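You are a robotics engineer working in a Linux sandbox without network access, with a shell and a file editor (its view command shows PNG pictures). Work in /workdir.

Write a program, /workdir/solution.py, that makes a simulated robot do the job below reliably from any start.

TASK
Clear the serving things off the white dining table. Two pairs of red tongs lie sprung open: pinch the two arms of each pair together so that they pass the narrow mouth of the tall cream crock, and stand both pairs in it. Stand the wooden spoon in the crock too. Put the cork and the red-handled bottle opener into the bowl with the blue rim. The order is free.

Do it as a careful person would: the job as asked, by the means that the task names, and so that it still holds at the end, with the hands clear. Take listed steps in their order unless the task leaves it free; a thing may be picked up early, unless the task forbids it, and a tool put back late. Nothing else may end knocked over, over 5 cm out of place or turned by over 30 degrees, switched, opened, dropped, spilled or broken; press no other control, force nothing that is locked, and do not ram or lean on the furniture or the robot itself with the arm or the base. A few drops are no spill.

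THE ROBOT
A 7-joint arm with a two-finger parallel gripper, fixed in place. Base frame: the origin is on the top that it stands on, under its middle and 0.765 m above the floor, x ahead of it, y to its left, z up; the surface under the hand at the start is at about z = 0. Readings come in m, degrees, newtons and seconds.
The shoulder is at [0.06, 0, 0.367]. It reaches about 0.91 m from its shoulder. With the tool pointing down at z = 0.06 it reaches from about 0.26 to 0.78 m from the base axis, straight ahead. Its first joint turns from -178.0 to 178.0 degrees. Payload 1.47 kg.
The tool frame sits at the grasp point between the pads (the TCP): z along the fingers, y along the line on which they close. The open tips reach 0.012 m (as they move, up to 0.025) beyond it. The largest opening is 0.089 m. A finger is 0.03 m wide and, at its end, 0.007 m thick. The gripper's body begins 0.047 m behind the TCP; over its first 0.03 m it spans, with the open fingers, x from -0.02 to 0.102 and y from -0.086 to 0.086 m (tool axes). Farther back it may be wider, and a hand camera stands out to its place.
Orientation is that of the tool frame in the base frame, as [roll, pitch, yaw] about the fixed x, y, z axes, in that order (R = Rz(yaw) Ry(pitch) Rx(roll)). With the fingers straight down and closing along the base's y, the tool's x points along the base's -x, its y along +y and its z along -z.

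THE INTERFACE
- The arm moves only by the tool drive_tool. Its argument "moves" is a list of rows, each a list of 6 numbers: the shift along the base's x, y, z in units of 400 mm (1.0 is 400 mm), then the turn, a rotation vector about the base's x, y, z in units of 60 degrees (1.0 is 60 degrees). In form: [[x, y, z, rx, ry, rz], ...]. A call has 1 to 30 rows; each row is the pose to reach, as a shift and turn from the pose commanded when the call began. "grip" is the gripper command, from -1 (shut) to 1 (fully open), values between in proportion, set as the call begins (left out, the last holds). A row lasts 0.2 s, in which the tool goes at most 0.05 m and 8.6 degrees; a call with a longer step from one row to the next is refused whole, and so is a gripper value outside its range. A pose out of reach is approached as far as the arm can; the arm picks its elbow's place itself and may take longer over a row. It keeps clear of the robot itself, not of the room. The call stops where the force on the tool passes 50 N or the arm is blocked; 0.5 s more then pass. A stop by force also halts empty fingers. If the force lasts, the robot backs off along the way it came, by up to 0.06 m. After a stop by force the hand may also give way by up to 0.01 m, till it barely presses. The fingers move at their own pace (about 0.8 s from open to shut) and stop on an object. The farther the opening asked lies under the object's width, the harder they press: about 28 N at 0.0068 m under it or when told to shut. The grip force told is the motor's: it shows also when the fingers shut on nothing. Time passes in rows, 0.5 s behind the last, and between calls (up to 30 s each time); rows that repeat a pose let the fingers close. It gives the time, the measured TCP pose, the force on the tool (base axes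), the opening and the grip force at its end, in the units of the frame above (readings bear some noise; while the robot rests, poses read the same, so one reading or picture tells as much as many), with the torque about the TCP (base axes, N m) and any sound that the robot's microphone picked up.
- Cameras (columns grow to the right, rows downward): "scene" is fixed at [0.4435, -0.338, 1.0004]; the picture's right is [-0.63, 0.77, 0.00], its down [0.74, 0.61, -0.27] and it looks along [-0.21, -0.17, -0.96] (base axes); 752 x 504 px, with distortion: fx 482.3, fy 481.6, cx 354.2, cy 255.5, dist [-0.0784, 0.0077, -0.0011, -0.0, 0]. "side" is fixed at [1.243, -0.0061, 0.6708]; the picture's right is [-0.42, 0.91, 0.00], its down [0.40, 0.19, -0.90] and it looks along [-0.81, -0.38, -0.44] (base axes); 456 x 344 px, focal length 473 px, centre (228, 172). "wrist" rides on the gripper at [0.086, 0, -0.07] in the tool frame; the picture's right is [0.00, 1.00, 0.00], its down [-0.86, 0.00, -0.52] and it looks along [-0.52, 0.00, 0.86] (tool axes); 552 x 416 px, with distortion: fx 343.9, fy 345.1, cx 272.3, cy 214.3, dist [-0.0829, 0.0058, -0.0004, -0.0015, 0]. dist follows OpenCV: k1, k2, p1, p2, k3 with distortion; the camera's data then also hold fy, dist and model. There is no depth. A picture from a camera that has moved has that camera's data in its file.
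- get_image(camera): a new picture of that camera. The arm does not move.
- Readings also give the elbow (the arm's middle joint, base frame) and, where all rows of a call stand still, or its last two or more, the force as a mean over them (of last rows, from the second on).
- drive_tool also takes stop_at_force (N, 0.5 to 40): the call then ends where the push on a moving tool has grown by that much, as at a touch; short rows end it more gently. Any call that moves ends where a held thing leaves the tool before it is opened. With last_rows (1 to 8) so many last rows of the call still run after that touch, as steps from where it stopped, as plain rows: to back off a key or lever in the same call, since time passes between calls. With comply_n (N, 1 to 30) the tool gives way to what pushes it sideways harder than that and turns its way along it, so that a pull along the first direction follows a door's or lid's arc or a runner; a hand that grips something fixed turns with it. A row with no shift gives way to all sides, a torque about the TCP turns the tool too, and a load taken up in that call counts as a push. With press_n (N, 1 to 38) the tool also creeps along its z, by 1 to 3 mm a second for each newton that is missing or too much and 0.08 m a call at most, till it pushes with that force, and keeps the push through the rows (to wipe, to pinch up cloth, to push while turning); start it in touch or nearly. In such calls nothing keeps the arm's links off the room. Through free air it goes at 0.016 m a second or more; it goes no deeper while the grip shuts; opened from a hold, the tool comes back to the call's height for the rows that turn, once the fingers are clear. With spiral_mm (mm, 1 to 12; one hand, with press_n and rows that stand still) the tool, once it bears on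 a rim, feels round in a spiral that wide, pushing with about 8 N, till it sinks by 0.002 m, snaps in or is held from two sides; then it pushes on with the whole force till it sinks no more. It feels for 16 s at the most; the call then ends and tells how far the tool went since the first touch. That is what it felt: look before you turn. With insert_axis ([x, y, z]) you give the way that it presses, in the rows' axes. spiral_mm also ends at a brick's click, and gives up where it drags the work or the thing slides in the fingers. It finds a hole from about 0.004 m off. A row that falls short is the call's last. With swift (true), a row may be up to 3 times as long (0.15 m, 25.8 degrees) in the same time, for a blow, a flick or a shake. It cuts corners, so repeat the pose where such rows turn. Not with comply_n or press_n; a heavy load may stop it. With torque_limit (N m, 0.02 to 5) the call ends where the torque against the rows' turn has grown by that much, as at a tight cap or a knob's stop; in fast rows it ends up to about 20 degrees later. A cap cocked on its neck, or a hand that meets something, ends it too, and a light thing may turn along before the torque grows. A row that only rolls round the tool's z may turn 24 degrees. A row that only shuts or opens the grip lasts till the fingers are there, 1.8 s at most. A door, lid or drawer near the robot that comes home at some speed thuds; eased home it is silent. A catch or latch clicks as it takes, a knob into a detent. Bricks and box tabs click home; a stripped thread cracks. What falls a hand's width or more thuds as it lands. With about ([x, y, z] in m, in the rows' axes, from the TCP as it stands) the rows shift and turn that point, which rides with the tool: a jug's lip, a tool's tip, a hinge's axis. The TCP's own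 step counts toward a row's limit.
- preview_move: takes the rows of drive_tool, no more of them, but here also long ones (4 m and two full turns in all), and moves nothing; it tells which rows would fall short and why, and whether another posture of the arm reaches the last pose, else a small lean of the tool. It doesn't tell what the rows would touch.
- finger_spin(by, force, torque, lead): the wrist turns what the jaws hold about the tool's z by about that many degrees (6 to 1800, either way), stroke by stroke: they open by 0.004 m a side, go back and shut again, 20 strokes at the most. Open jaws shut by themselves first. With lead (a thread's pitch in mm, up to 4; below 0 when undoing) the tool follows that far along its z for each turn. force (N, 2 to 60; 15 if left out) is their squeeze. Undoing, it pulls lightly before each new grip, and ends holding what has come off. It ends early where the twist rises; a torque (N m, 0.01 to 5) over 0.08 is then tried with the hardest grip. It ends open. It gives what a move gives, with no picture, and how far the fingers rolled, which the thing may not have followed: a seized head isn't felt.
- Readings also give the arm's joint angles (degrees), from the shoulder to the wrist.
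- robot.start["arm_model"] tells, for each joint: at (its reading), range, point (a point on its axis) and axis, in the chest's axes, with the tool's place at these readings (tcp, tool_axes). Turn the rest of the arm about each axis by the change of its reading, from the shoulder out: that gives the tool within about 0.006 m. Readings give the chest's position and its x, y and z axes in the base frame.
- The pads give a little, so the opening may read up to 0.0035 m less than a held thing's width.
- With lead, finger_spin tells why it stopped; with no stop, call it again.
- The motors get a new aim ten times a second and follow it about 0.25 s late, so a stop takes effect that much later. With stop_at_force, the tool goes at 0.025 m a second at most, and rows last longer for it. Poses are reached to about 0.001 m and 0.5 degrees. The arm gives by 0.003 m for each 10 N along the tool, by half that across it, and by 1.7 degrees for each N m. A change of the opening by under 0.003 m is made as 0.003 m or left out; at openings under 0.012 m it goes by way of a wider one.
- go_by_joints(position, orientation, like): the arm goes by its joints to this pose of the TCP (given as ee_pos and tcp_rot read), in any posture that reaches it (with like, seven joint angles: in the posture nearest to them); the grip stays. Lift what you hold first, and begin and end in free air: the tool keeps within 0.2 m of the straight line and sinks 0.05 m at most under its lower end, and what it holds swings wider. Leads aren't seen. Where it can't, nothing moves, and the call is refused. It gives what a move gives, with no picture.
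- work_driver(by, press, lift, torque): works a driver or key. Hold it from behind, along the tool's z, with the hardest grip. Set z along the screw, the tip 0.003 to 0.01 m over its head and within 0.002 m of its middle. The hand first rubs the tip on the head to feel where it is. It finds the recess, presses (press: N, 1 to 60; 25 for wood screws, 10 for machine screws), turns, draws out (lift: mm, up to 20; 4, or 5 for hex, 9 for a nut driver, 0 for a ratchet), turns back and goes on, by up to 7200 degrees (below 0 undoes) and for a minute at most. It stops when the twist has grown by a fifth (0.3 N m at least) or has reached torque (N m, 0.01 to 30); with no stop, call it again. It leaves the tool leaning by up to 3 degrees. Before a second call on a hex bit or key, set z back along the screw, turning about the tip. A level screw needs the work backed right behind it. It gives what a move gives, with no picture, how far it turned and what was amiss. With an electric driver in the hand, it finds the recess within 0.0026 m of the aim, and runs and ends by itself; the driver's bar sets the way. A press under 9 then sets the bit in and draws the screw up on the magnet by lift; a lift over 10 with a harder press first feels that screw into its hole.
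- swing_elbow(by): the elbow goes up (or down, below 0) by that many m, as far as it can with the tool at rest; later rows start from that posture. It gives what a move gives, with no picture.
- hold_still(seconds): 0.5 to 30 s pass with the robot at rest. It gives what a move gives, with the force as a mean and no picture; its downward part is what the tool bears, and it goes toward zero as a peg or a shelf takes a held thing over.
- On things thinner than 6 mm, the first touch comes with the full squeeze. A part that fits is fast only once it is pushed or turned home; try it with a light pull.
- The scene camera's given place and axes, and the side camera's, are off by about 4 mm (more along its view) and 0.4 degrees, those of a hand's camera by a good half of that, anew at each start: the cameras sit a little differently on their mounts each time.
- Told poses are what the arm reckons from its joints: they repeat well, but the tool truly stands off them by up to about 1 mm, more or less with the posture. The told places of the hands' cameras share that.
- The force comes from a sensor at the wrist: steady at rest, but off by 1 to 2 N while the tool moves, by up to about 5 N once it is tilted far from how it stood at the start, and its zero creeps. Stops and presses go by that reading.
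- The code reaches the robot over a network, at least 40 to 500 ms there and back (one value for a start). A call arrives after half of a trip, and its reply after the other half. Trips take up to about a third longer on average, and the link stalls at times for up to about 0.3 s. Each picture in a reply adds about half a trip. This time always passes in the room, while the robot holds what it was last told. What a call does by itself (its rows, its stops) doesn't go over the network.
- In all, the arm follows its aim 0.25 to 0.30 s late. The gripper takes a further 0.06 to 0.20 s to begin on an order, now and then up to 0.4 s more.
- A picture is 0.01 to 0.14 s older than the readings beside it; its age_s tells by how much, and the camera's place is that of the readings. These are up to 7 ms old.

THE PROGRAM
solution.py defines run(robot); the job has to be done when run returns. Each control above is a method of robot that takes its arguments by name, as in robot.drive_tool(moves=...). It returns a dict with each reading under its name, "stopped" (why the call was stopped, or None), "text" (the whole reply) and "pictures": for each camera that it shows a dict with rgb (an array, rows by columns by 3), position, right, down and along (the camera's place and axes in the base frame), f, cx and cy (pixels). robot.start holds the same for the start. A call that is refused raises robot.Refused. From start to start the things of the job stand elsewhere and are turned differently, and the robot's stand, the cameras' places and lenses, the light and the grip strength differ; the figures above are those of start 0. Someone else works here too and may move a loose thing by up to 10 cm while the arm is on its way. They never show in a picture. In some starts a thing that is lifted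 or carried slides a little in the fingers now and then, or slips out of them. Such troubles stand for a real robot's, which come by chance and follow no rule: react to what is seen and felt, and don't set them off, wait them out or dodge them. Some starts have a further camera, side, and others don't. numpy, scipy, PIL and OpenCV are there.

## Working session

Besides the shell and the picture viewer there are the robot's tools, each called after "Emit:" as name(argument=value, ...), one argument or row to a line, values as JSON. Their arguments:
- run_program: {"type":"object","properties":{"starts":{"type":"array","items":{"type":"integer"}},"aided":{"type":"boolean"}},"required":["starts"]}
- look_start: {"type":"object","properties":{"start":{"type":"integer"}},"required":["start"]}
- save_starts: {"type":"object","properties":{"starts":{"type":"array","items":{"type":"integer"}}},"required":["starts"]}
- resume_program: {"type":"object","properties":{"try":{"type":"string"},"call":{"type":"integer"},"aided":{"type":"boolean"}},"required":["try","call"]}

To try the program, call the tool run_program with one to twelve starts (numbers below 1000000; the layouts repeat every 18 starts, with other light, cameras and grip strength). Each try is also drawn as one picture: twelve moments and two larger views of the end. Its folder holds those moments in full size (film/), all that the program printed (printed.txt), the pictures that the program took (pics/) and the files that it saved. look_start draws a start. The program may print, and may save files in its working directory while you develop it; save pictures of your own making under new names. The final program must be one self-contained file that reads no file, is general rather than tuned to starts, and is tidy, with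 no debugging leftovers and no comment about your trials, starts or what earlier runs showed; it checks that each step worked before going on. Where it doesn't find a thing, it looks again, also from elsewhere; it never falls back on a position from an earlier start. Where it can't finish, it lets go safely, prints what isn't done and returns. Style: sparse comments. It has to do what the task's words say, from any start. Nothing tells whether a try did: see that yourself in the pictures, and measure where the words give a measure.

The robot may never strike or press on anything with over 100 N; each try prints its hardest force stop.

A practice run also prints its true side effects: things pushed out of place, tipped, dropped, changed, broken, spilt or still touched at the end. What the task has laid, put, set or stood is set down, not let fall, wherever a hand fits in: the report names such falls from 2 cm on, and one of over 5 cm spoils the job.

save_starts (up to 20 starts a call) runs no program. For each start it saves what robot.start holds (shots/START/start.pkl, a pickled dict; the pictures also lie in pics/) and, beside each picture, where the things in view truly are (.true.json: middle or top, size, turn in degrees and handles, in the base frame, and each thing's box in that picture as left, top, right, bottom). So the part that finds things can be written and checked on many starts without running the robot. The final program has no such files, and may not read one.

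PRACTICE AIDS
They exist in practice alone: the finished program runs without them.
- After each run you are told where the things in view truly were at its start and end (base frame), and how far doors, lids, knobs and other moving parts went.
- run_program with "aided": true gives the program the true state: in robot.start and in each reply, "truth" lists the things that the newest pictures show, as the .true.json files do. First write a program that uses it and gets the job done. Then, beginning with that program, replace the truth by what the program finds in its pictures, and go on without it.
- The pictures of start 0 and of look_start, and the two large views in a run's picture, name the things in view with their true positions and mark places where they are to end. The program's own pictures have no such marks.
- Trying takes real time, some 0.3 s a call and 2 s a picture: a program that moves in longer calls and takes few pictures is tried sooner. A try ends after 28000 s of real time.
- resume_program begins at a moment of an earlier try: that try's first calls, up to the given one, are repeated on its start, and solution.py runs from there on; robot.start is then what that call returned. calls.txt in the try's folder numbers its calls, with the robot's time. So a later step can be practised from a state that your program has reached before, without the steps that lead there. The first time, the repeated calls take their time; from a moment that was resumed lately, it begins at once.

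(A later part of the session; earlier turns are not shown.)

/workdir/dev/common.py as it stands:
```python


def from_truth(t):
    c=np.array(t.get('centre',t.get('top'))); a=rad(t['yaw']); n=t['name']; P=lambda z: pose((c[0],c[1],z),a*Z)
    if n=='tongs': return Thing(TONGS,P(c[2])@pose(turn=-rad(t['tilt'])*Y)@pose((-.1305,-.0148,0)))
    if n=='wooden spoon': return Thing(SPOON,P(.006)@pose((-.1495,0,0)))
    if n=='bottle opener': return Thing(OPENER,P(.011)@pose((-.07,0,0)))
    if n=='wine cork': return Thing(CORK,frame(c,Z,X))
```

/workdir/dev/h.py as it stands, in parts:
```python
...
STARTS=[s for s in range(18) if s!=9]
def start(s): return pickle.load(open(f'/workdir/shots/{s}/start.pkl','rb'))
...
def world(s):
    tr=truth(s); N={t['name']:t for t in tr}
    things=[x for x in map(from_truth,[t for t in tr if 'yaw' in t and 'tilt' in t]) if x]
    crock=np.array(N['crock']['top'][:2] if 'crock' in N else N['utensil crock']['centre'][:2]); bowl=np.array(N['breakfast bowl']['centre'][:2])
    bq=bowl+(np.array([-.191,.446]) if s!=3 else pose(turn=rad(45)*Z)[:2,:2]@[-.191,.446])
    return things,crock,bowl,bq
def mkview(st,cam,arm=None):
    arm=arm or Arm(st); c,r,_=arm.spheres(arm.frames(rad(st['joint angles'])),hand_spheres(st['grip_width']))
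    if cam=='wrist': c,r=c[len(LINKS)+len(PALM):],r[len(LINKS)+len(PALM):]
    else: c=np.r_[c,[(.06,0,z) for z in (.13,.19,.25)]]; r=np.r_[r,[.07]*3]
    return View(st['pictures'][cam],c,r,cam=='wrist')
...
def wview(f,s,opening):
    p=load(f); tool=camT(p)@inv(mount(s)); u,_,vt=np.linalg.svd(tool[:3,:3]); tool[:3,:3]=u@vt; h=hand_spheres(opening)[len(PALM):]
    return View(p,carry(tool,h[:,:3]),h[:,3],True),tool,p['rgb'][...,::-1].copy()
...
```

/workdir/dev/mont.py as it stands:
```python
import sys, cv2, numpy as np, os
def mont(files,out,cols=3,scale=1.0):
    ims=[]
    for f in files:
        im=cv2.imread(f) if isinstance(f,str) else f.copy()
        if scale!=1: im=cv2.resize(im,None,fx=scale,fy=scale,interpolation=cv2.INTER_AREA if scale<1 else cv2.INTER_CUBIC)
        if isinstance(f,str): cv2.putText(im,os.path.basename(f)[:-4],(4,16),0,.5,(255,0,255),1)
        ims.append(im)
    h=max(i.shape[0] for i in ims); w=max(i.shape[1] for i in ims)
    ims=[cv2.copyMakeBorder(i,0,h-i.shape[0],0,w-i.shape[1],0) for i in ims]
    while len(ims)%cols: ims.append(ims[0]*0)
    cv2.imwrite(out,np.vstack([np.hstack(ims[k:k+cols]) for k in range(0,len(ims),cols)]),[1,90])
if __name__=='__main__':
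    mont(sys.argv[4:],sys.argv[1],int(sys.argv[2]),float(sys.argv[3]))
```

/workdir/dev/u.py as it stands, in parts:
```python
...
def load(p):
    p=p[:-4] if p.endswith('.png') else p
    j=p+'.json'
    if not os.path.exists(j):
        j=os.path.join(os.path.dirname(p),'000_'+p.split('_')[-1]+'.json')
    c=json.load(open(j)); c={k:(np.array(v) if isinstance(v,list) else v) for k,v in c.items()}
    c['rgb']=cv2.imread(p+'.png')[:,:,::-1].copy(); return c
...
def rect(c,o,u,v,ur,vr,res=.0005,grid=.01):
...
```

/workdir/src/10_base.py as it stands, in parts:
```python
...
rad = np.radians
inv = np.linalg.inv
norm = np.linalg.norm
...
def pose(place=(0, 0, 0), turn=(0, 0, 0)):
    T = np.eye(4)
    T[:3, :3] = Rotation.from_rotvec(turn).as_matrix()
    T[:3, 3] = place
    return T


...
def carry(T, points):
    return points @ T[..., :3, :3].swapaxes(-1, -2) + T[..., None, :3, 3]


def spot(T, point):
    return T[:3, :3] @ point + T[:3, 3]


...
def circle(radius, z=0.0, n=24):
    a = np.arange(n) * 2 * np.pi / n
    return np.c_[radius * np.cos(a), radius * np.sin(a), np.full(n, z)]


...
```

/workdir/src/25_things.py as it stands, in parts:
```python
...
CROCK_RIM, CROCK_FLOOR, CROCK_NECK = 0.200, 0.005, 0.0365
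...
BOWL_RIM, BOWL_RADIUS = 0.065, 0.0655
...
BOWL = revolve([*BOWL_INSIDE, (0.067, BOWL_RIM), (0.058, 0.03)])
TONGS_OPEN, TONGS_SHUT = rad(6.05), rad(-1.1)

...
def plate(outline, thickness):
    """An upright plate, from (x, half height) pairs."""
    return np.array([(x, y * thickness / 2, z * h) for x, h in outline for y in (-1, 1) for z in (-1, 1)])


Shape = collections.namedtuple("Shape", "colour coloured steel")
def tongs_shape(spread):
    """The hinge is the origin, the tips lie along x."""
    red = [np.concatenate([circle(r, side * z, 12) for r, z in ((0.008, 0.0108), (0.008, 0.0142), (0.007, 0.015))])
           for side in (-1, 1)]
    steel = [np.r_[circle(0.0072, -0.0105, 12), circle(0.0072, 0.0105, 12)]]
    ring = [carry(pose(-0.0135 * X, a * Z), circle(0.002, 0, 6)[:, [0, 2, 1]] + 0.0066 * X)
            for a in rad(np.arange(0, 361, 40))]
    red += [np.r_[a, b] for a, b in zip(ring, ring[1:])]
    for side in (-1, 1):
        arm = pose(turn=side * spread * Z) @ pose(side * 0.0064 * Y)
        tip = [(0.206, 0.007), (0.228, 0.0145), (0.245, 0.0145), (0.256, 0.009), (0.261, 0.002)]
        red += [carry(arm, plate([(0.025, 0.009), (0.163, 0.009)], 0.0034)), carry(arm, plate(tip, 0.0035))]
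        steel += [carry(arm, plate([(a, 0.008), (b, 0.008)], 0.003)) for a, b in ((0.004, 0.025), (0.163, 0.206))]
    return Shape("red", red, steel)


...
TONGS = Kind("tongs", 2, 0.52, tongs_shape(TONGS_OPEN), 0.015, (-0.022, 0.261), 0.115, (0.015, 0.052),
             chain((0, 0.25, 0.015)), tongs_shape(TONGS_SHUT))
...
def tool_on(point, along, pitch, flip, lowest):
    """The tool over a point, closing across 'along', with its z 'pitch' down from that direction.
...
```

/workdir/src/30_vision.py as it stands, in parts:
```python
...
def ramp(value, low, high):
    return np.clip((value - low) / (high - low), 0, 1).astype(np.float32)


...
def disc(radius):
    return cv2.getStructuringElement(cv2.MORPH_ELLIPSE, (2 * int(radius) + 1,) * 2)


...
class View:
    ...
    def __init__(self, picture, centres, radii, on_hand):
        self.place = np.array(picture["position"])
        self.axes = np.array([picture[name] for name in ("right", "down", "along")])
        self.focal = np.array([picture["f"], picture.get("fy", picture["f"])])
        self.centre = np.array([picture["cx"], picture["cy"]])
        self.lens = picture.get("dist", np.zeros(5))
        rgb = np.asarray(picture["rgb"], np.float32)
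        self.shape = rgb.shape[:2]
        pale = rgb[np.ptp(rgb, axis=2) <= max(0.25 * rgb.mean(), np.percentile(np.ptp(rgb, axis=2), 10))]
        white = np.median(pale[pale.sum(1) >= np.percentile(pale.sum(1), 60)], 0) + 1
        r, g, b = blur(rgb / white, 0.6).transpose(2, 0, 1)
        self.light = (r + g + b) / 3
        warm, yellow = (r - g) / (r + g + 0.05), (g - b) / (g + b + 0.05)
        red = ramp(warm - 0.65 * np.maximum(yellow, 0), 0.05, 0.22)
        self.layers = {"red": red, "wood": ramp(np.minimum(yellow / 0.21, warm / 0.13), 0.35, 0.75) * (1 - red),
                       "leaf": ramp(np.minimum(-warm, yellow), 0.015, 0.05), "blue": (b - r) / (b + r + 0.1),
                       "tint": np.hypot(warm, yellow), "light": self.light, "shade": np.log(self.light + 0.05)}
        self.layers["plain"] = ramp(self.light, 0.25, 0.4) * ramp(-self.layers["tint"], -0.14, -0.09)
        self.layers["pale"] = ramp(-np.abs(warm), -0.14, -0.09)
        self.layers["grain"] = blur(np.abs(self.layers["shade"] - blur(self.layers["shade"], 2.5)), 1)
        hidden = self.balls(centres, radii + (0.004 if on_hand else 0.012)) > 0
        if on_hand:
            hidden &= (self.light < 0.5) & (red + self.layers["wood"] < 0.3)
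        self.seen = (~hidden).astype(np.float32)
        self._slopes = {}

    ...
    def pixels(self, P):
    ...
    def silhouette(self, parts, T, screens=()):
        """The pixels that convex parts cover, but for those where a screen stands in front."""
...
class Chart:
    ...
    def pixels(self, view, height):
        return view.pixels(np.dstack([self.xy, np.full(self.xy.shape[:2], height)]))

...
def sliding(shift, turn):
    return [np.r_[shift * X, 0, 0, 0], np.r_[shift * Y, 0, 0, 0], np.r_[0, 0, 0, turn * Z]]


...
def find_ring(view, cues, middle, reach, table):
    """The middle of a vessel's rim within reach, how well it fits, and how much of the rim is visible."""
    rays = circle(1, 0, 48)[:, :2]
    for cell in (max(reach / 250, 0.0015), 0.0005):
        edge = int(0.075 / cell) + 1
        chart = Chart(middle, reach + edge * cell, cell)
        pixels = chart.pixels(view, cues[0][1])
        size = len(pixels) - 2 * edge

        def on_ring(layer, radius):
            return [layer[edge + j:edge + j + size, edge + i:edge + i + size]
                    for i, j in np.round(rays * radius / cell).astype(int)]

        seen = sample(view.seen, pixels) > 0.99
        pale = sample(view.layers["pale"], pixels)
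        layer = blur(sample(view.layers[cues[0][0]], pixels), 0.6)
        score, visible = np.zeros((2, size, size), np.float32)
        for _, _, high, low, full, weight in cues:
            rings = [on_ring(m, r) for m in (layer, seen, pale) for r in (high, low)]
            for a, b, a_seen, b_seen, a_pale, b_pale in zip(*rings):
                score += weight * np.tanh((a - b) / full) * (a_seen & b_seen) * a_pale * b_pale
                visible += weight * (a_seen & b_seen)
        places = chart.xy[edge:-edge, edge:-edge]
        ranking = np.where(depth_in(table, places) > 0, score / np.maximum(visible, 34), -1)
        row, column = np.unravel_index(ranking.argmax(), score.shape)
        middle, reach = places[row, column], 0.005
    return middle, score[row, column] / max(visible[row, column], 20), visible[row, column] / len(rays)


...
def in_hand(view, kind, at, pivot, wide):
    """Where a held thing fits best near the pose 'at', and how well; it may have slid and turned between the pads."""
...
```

View /workdir/v/a.jpg

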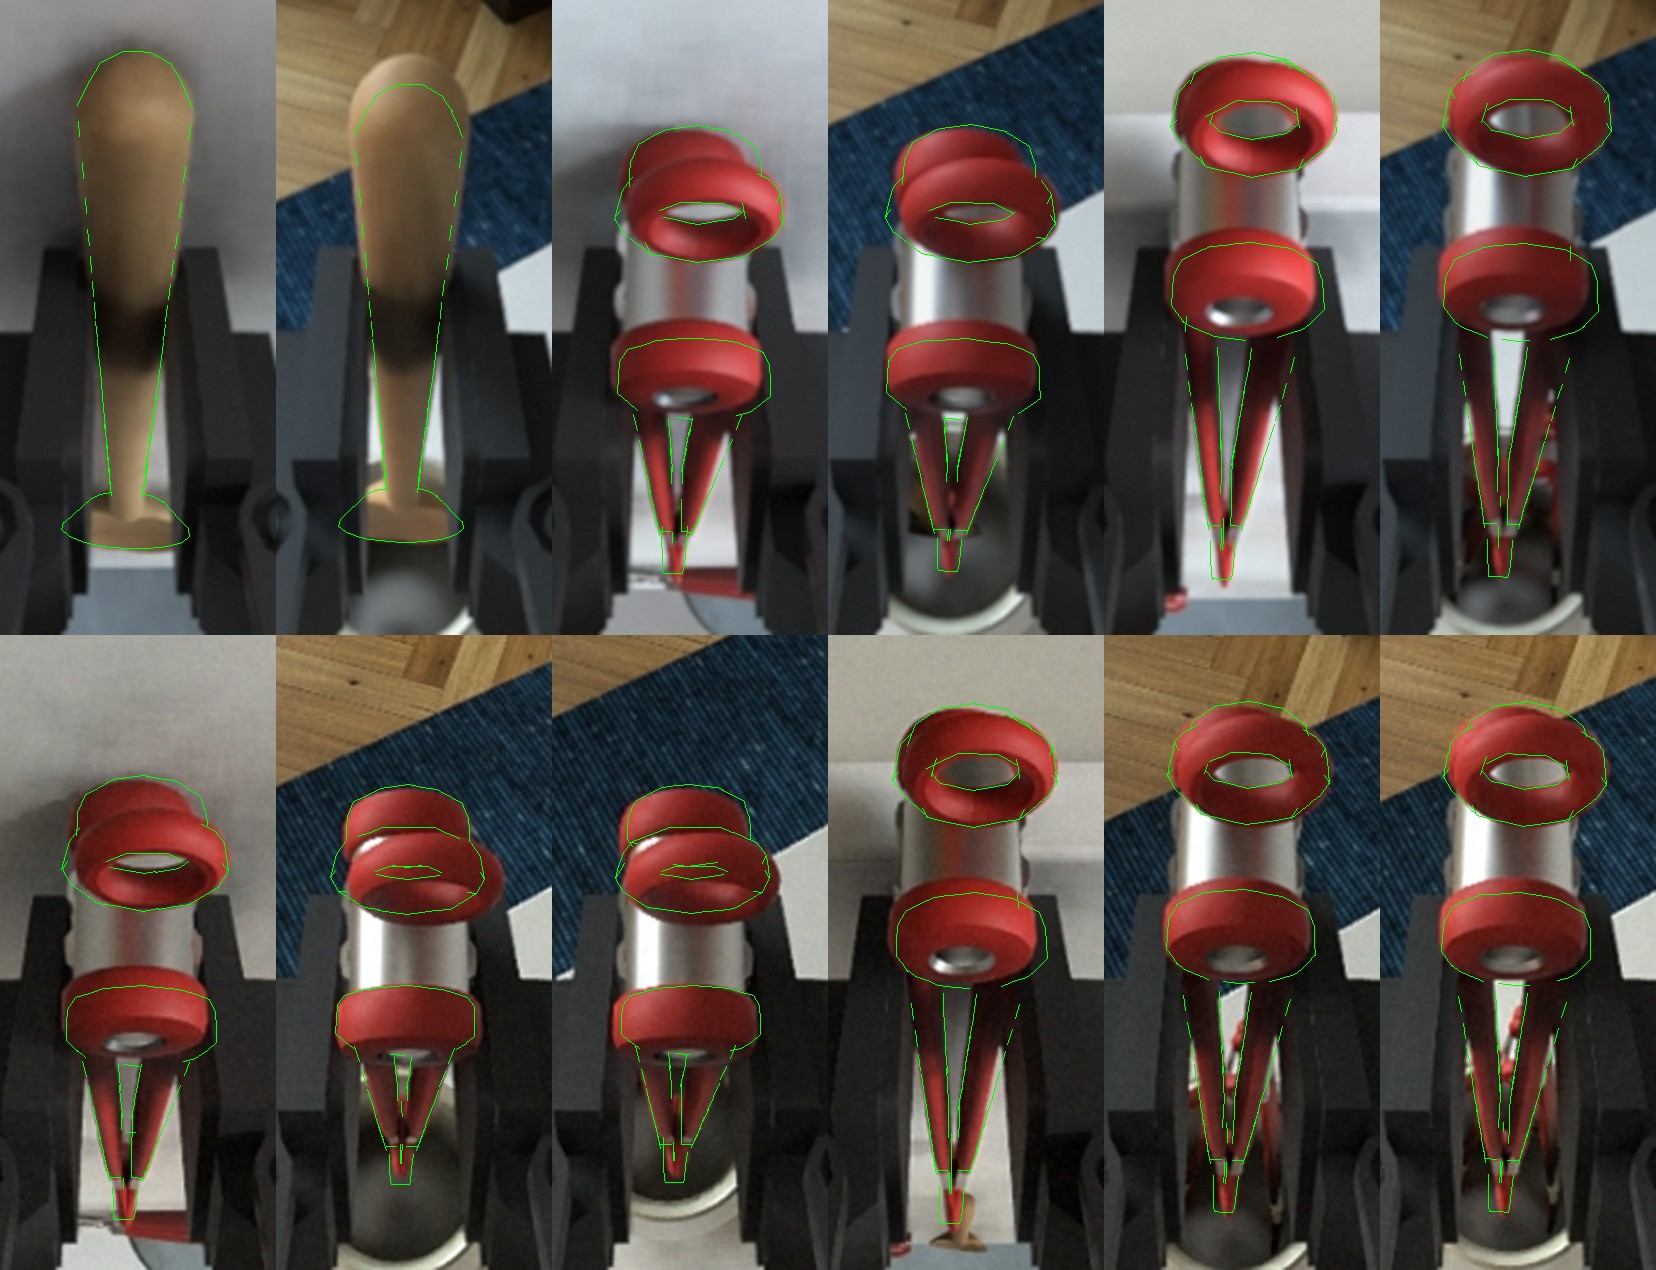

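```bash
cd /workdir; cat > /tmp/cal.py <<'E'
exec(open('/workdir/dev/h.py').read())
P0=dict(r=.008,z0=.0098,z1=.0137,z2=.0146,rc=.0138,rm=.0066,rn=.002,off=.0064,h=.009,th=.0034,s0=.025,s1=.163,t0=.206,th2=.0145,op=6.05,sh=-1.1)
STEP=dict(r=.0003,z0=.0004,z1=.0004,z2=.0004,rc=.0005,rm=.0003,rn=.0002,off=.0003,h=.0006,s0=.002,s1=.004,t0=.005,op=.1,sh=.15)
def shp(p,spread):
    red=[np.concatenate([circle(r,side*z,12) for r,z in((p['r'],p['z0']),(p['r'],p['z1']),(p['r']-.001,p['z2']))]) for side in(-1,1)]
    steel=[np.r_[circle(.0072,-p['z0']+.0003,12),circle(.0072,p['z0']-.0003,12)]]
    ring=[carry(pose(-p['rc']*X,a*Z),circle(p['rn'],0,6)[:,[0,2,1]]+p['rm']*X) for a in rad(np.arange(0,361,40))]
    red+=[np.r_[a,b] for a,b in zip(ring,ring[1:])]
    for side in(-1,1):
        arm=pose(turn=side*rad(spread)*Z)@pose(side*p['off']*Y)
        tip=[(p['t0'],.007),(.228,p['th2']),(.245,p['th2']),(.256,.009),(.261,.002)]
        red+=[carry(arm,plate([(p['s0'],p['h']),(p['s1'],p['h'])],p['th'])),carry(arm,plate(tip,.0035))]
        steel+=[carry(arm,plate([(a,.008),(b,.008)],.003)) for a,b in((.004,p['s0']),(p['s1'],p['t0']))]
    return Shape('red',red,steel)
D=[];k=TONGS
for s,L,H in((4,[39,72],[43,49,76,82]),(13,[45,79],[49,54,83,89])):
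  th=world(s)[0]
  for n in L:
    v,tool,im=wview(f'runs/009_start{s}/pics/{n:03d}_wrist.png',s,k.span)
    t=min([t for t in th if t.kind is k],key=lambda t:norm(t.at[:2,3]-tool[:2,3])); mv=sliding(.003,rad(1))
    D.append([v,fit([v],k.shape,t.at,t.middle,mv,6.),t.middle,mv,'op'])
  for n in H:
    v,tool,im=wview(f'runs/009_start{s}/pics/{n:03d}_wrist.png',s,k.held_width)
    T0=pose(k.height*Z); at=tool@inv(tool_on(spot(T0,.03*X),X,rad(64),-1,.001))@T0; piv=spot(at,.03*X); f,q=in_hand(v,k,at,piv,True); a,b,c=f[:3,:3].T
    D.append([v,f,piv,[np.r_[.002*a,0,0,0],np.r_[.001*c,0,0,0],np.r_[0,0,0,rad(1)*b],np.r_[.001*b,0,0,0],np.r_[0,0,0,rad(.3)*c],np.r_[0,0,0,rad(1)*a]],'sh'])
def score(p,keep=False):
    tot=0
    for d in D:
        v,T,piv,mv,key=d; S=shp(p,p[key]); f=fit([v],S,T,piv,mv,2.4)
        m=v.silhouette(S.coloured,f,S.steel); band=cv2.dilate(m,disc(7))>0; r=ramp(v.layers['red'],.5,1)
        tot+=(m*r*v.seen).sum()/((np.maximum(m,r)*band*v.seen).sum())
        if keep: d[1]=f
    return tot/len(D)
p=dict(P0); best=score(p,True); print(best)
for it in range(3):
    for key,st in STEP.items():
        for sg in(1,-1):
            q=dict(p); q[key]+=sg*st; s=score(q)
            if s>best+.0007: p,best=q,s; break
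    best=score(p,True); print(best,{k:round(v,4) for k,v in p.items()})
E
python3 /tmp/cal.py
cat > /tmp/w2.py <<'E'
exec(open('/workdir/dev/h.py').read())
ims=[]
for s,L in ((4,[(23,.012),(28,.026),(34,.089),(56,.015),(61,.036),(67,.089),(89,.015),(93,.036),(99,.089)]),(13,[(40,.089),(65,.015),(70,.036),(75,.089),(99,.015),(103,.036),(108,.089)])):
  th,cr,bo,bq=world(s); tab=np.array([(-2,-2),(2,-2),(2,2),(-2,2.)])
  for n,o in L:
    v,tool,im=wview(f'runs/009_start{s}/pics/{n:03d}_wrist.png',s,o); t0=time.time()
    xy,sc,vis=find_ring(v,CROCK_CUES,cr,.03,tab); b=find_ring(v,BOWL_CUES,bo,.03,tab); print(s,n,((xy-cr)*1e3).round(1),round(sc,2),round(vis,2),'| bowl',((b[0]-bo)*1e3).round(1),round(b[1],2),round(b[2],2),round(time.time()-t0,2))
    for r in(.0405,.033,.0455): cv2.polylines(im,[v.pixels(circle(r,.2,48)+[*xy,0]).round().astype(int)],True,(0,255,0),1)
    cv2.polylines(im,[v.pixels(circle(BOWL_RADIUS,BOWL_RIM,48)+[*b[0],0]).round().astype(int)],True,(0,255,255),1)
    ims.append(im[100:])
mont(ims,'v/a.jpg',4,.8)
E
python3 /tmp/w2.py
```

```text
0.77782154
0.8099065 {'r': 0.0083, 'z0': 0.0094, 'z1': 0.0137, 'z2': 0.0146, 'rc': 0.0133, 'rm': 0.0066, 'rn': 0.0022, 'off': 0.0064, 'h': 0.009, 'th': 0.0034, 's0': 0.023, 's1': 0.159, 't0': 0.201, 'th2': 0.0145, 'op': 6.15, 'sh': -1.1}
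0.81668574 {'r': 0.0083, 'z0': 0.0094, 'z1': 0.0137, 'z2': 0.0146, 'rc': 0.0133, 'rm': 0.0066, 'rn': 0.0022, 'off': 0.0064, 'h': 0.009, 'th': 0.0034, 's0': 0.021, 's1': 0.159, 't0': 0.196, 'th2': 0.0145, 'op': 6.25, 'sh': -1.1}
0.82078934 {'r': 0.0083, 'z0': 0.0094, 'z1': 0.0137, 'z2': 0.0146, 'rc': 0.0133, 'rm': 0.0063, 'rn': 0.0022, 'off': 0.0064, 'h': 0.009, 'th': 0.0034, 's0': 0.019, 's1': 0.159, 't0': 0.196, 'th2': 0.0145, 'op': 6.25, 'sh': -1.1}
4 23 [-11.5  -4.5] 0.44 0.42 | bowl [ 1.5 -2. ] 0.89 0.57 0.03
4 28 [0.  2.5] 0.4 0.73 | bowl [-1. -2.] 0.77 1.0 0.02
4 34 [2. 0.] 0.74 1.0 | bowl [-0.5 -2. ] 0.93 0.98 0.02
4 56 [8.5 5.5] 0.34 0.54 | bowl [ 2. -2.] 0.9 0.56 0.02
4 61 [-1.5  0.5] 0.32 0.63 | bowl [ 1. -2.] 0.93 0.7 0.02
4 67 [-7.  -4.5] 0.35 1.0 | bowl [ 0. -2.] 0.93 0.98 0.02
4 89 [-11.5  -0.5] 0.34 0.61 | bowl [ 2.5 -2. ] 0.86 0.56 0.02
4 93 [-1.5  7.5] 0.26 0.83 | bowl [ 0.5 -2. ] 0.8 0.8 0.02
4 99 [-6.   2.5] 0.31 1.0 | bowl [-0.5 -2. ] 0.93 1.0 0.02
13 40 [-1. -1.] 0.85 1.0 | bowl [-3.  -1.5] 0.96 0.84 0.02
13 65 [-0.5  0. ] 0.45 0.57 | bowl [0. 0.] 0.88 0.46 0.02
13 70 [-8. -3.] 0.38 0.64 | bowl [-1. -1.] 0.95 0.64 0.02
13 75 [-1. -1.] 0.59 1.0 | bowl [-2.5 -1.5] 0.96 0.8 0.02
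13 99 [-13.5  -3. ] 0.34 0.58 | bowl [-0.5  0. ] 0.86 0.42 0.02
13 103 [-3.5  4.5] 0.33 0.87 | bowl [-1.5 -1. ] 0.9 0.66 0.02
13 108 [-13.5  -4. ] 0.39 1.0 | bowl [-2.5 -1.5] 0.95 0.8 0.02
```

View /workdir/v/a.jpg

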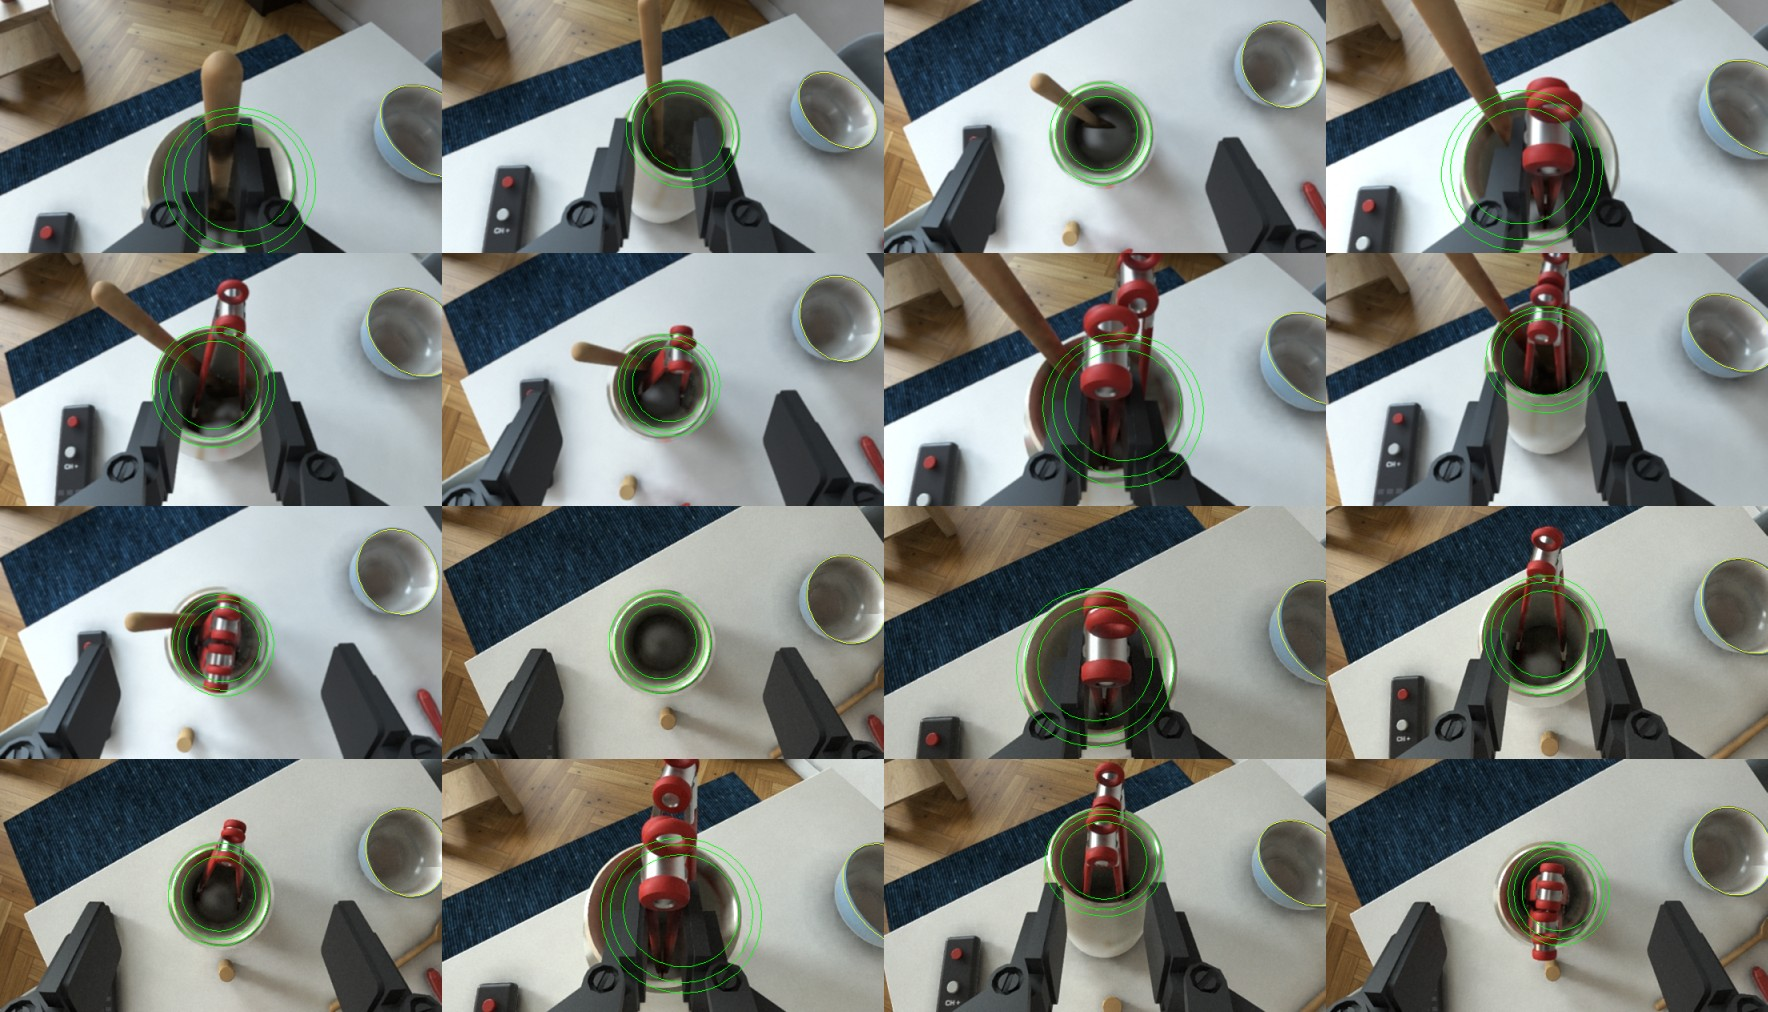

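```bash
cd /workdir; python3 - <<'E'
p='src/25_things.py'; s=open(p).read()
s=s.replace("((0.008, 0.0108), (0.008, 0.0142), (0.007, 0.015))","((0.0083, 0.0094), (0.0083, 0.0137), (0.0073, 0.0146))").replace("circle(0.0072, -0.0105, 12), circle(0.0072, 0.0105, 12)","circle(0.0072, -0.009, 12), circle(0.0072, 0.009, 12)").replace("pose(-0.0135 * X, a * Z), circle(0.002, 0, 6)[:, [0, 2, 1]] + 0.0066 * X","pose(-0.0133 * X, a * Z), circle(0.0022, 0, 6)[:, [0, 2, 1]] + 0.0064 * X").replace("(0.025, 0.009), (0.163, 0.009)","(0.022, 0.009), (0.16, 0.009)").replace("((0.004, 0.025), (0.163, 0.206))","((0.004, 0.022), (0.16, 0.202))").replace("(0.206, 0.007)","(0.202, 0.007)").replace("rad(6.05)","rad(6.15)")
open(p,'w').write(s)
E
cat > /tmp/w2.py <<'E'
exec(open('/workdir/dev/h.py').read())
from u import rect
ims=[]
def add(p,cr):
    im=rect(p,(*cr,.2),X,-Y,(-.065,.065),(-.065,.065),.0005,0)
    for r in(.03,.04,.05):
        for a in range(0,360,45): cv2.circle(im,(int(130+r/.0005*np.cos(rad(a))),int(130+r/.0005*np.sin(rad(a)))),1,(0,255,0),-1)
    ims.append(im)
for s,L in ((4,[23,28,34,56,61,67,89,93,99]),(13,[40,65,70,75,99,103,108])):
  th,cr,bo,bq=world(s)
  for n in L: add(load(f'runs/009_start{s}/pics/{n:03d}_wrist.png'),cr)
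for s in (4,13):
  th,cr,bo,bq=world(s)
  for f in sorted(glob.glob(f'runs/009_start{s}/pics/*scene.png')): add(load(f),cr)
for s in (0,1,2,3): add(start(s)['pictures']['scene'],world(s)[1])
mont(ims,'v/a.jpg',6,1)
E
python3 /tmp/w2.py
```

```text
(no output)
```

View /workdir/v/a.jpg

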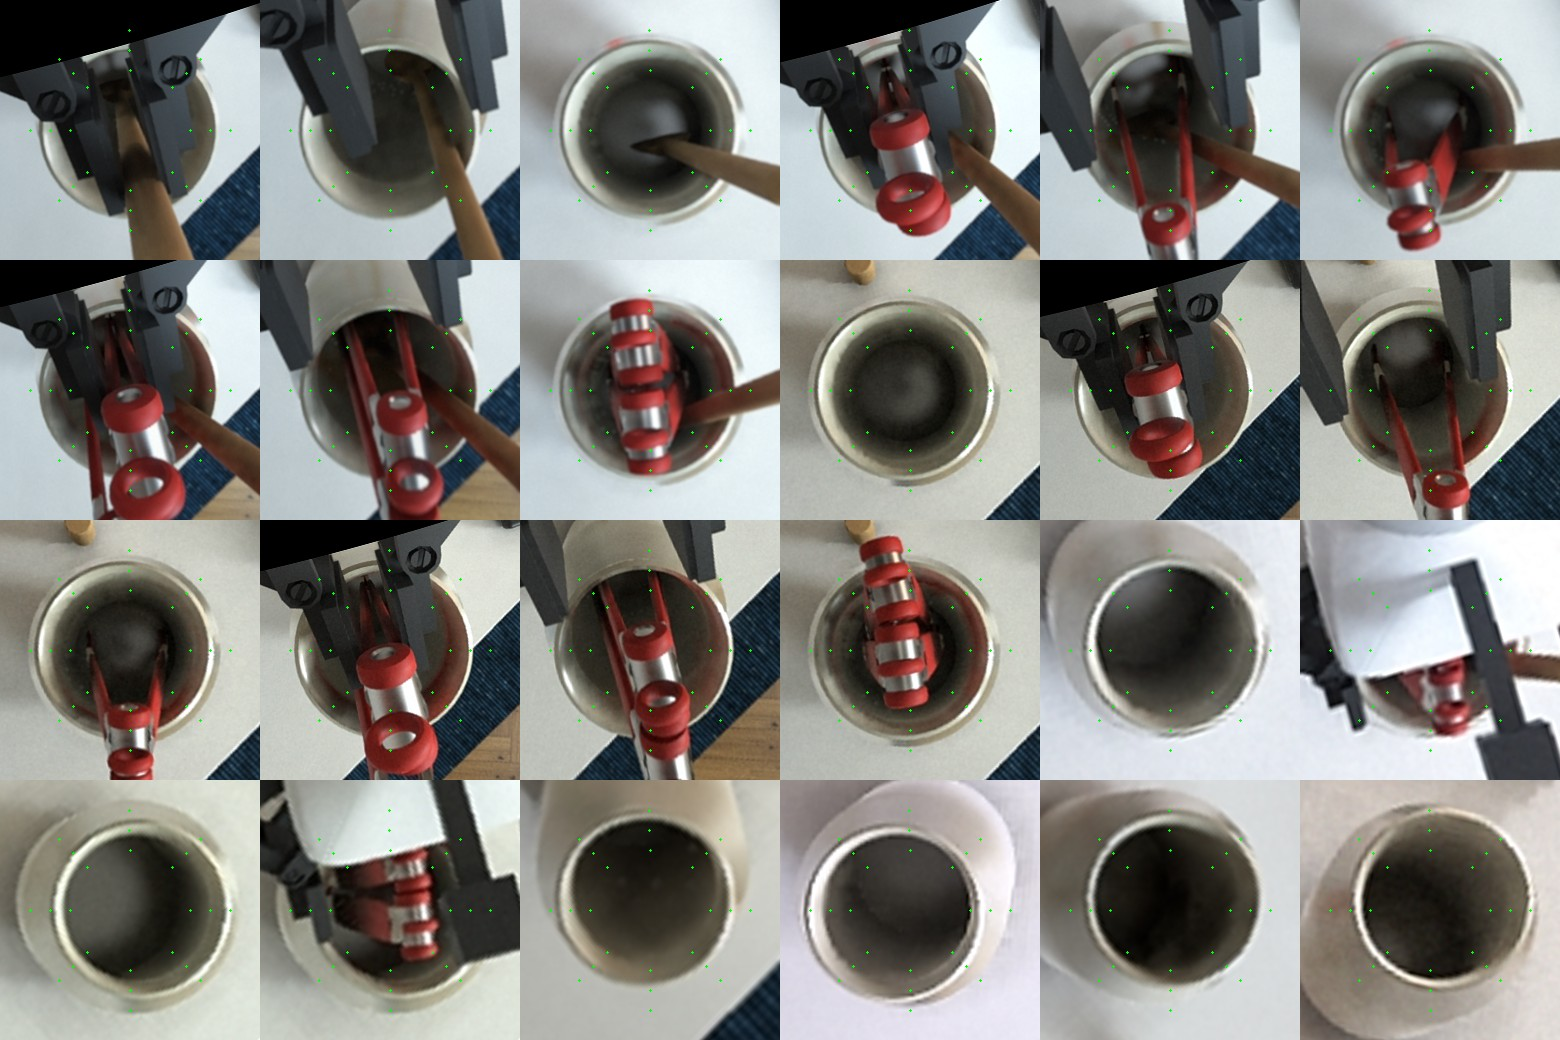

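```bash
cd /workdir; python3 - <<'E'
p='src/30_vision.py'; s=open(p).read()
s=s.replace('''            rings = [on_ring(m, r) for m in (layer, seen, pale) for r in (high, low)]
            for a, b, a_seen, b_seen, a_pale, b_pale in zip(*rings):
                score += weight * np.tanh((a - b) / full) * (a_seen & b_seen) * a_pale * b_pale
''','''            rings = [on_ring(m, r) for m in (layer, seen) for r in (high, low)]
            for a, b, a_seen, b_seen, on_rim in zip(*rings, on_ring(pale, high)):
                score += weight * np.tanh((a - b) / full) * (a_seen & b_seen) * on_rim
''').replace('"shade": np.log(self.light + 0.05)','"shade": np.log(g + 0.05)')
open(p,'w').write(s)
E
cat > /tmp/w3.py <<'E'
exec(open('/workdir/dev/h.py').read())
tab=np.array([(-2,-2),(2,-2),(2,2),(-2,2.)]); D=[]
for s,L in ((4,[(23,.012),(28,.026),(34,.089),(56,.015),(61,.036),(67,.089),(89,.015),(93,.036),(99,.089)]),(13,[(40,.089),(65,.015),(70,.036),(75,.089),(99,.015),(103,.036),(108,.089)])):
  for n,o in L: D.append((wview(f'runs/009_start{s}/pics/{n:03d}_wrist.png',s,o)[0],world(s)[1]))
S=[(mkview(start(s),'scene'),world(s)[1]) for s in STARTS]
C=lambda *a:tuple(("shade",CROCK_RIM,*x) for x in a)
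for cues in (C((.0405,.033,.25,.65),(.0415,.0455,.08,.35)),
  C((.041,.033,.25,.3),(.041,.038,.12,.35),(.0415,.0445,.08,.35)),
  C((.0415,.034,.25,.3),(.0415,.0385,.1,.35),(.0415,.044,.06,.35)),
  C((.042,.034,.25,.3),(.042,.039,.1,.35),(.042,.0445,.06,.35)),
  C((.041,.034,.25,.2),(.041,.0385,.08,.4),(.041,.0435,.05,.4)),
  C((.0415,.0385,.1,.5),(.0415,.044,.06,.5)),
  C((.0415,.034,.25,.4),(.0415,.0385,.08,.3),(.0415,.044,.04,.3))):
    print(cues); R=[find_ring(v,cues,cr,.04,tab)+(cr,) for v,cr in D]
    print('  err',np.array([norm(r[0]-r[3])*1e3 for r in R]).round(0),'\n  sc',np.array([r[1] for r in R]).round(2))
    R=[find_ring(v,cues,cr,.04,tab)+(cr,) for v,cr in S]
    print('  scene',np.array([norm(r[0]-r[3])*1e3 for r in R]).round(0),'\n  sc',np.array([r[1] for r in R]).round(2))
E
python3 /tmp/w3.py
```

```text
(('shade', 0.2, 0.0405, 0.033, 0.25, 0.65), ('shade', 0.2, 0.0415, 0.0455, 0.08, 0.35))
  err [45.  2.  2. 13. 20.  2. 11. 14. 10.  1.  1.  1.  1.  0.  2.  9.] 
  sc [0.29 0.55 0.74 0.44 0.37 0.58 0.43 0.35 0.45 0.86 0.69 0.59 0.75 0.5  0.57 0.49]
  scene [7. 5. 6. 5. 5. 3. 6. 5. 3. 9. 7. 5. 7. 2. 0. 7. 6.] 
  sc [0.65 0.76 0.57 0.56 0.65 0.75 0.74 0.61 0.52 0.7  0.44 0.5  0.74 0.6  0.61 0.71 0.73]
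(('shade', 0.2, 0.041, 0.033, 0.25, 0.3), ('shade', 0.2, 0.041, 0.038, 0.12, 0.35), ('shade', 0.2, 0.0415, 0.0445, 0.08, 0.35))
  err [ 7.  1.  2. 13. 18.  1.  5.  3. 10.  2.  1.  2.  2.  0.  2.  9.] 
  sc [0.32 0.48 0.7  0.35 0.32 0.56 0.37 0.43 0.39 0.83 0.68 0.57 0.72 0.53 0.59 0.52]
  scene [7. 6. 5. 5. 5. 2. 6. 6. 3. 9. 6. 5. 7. 2. 0. 7. 5.] 
  sc [0.62 0.71 0.6  0.54 0.67 0.73 0.69 0.63 0.54 0.67 0.47 0.52 0.7  0.61 0.61 0.68 0.71]
(('shade', 0.2, 0.0415, 0.034, 0.25, 0.3), ('shade', 0.2, 0.0415, 0.0385, 0.1, 0.35), ('shade', 0.2, 0.0415, 0.044, 0.06, 0.35))
  err [43.  1.  2. 11.  0.  4.  5.  3.  7.  1.  1.  1.  2.  0.  2.  9.] 
  sc [0.22 0.5  0.61 0.35 0.48 0.53 0.38 0.45 0.42 0.78 0.68 0.55 0.68 0.55 0.62 0.54]
  scene [ 7.  6.  5.  7.  5.  2.  6.  5.  3. 10.  7.  5.  7.  2.  1.  7.  5.] 
  sc [0.62 0.67 0.61 0.55 0.64 0.69 0.67 0.62 0.54 0.63 0.48 0.51 0.64 0.62 0.6  0.67 0.67]
(('shade', 0.2, 0.042, 0.034, 0.25, 0.3), ('shade', 0.2, 0.042, 0.039, 0.1, 0.35), ('shade', 0.2, 0.042, 0.0445, 0.06, 0.35))
  err [ 9.  1.  2. 12.  1.  1.  4.  3.  2.  2.  2.  2.  2.  1.  2.  1.] 
  sc [0.29 0.56 0.75 0.33 0.49 0.62 0.42 0.5  0.49 0.89 0.75 0.66 0.77 0.61 0.67 0.6 ]
  scene [7. 6. 5. 8. 5. 3. 6. 6. 3. 9. 7. 6. 7. 2. 0. 7. 6.] 
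  sc [0.68 0.78 0.6  0.6  0.71 0.8  0.75 0.68 0.63 0.75 0.54 0.56 0.77 0.64 0.63 0.74 0.79]
(('shade', 0.2, 0.041, 0.034, 0.25, 0.2), ('shade', 0.2, 0.041, 0.0385, 0.08, 0.4), ('shade', 0.2, 0.041, 0.0435, 0.05, 0.4))
  err [0. 2. 0. 1. 2. 1. 5. 4. 9. 1. 1. 1. 0. 1. 2. 8.] 
  sc [0.42 0.42 0.53 0.38 0.42 0.46 0.31 0.37 0.35 0.57 0.55 0.44 0.56 0.47 0.49 0.49]
  scene [8. 7. 5. 5. 4. 1. 7. 5. 2. 8. 6. 6. 6. 1. 2. 6. 4.] 
  sc [0.47 0.51 0.55 0.5  0.53 0.56 0.51 0.55 0.49 0.55 0.39 0.46 0.56 0.56 0.53 0.56 0.49]
(('shade', 0.2, 0.0415, 0.0385, 0.1, 0.5), ('shade', 0.2, 0.0415, 0.044, 0.06, 0.5))
  err [ 6.  2.  2. 16.  1.  4.  4.  4.  7.  1.  1.  1.  2.  0.  2.  9.] 
  sc [0.22 0.36 0.47 0.2  0.41 0.38 0.28 0.31 0.3  0.69 0.64 0.43 0.56 0.45 0.52 0.44]
  scene [ 7.  6.  5.  7.  5.  2.  6.  6.  2. 10.  7.  5.  7.  2.  1.  6.  5.] 
  sc [0.48 0.53 0.45 0.41 0.49 0.56 0.54 0.48 0.4  0.48 0.42 0.39 0.49 0.47 0.44 0.55 0.62]
(('shade', 0.2, 0.0415, 0.034, 0.25, 0.4), ('shade', 0.2, 0.0415, 0.0385, 0.08, 0.3), ('shade', 0.2, 0.0415, 0.044, 0.04, 0.3))
  err [44.  1.  1. 11.  1.  4.  5.  3.  9.  1.  1.  1.  2.  0.  2.  8.] 
  sc [0.25 0.56 0.67 0.39 0.52 0.58 0.41 0.5  0.47 0.81 0.71 0.59 0.73 0.58 0.66 0.59]
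  scene [7. 6. 5. 7. 5. 2. 6. 5. 2. 8. 7. 5. 7. 2. 1. 7. 5.] 
  sc [0.67 0.73 0.66 0.61 0.69 0.74 0.72 0.67 0.6  0.69 0.51 0.56 0.69 0.67 0.65 0.73 0.72]
```

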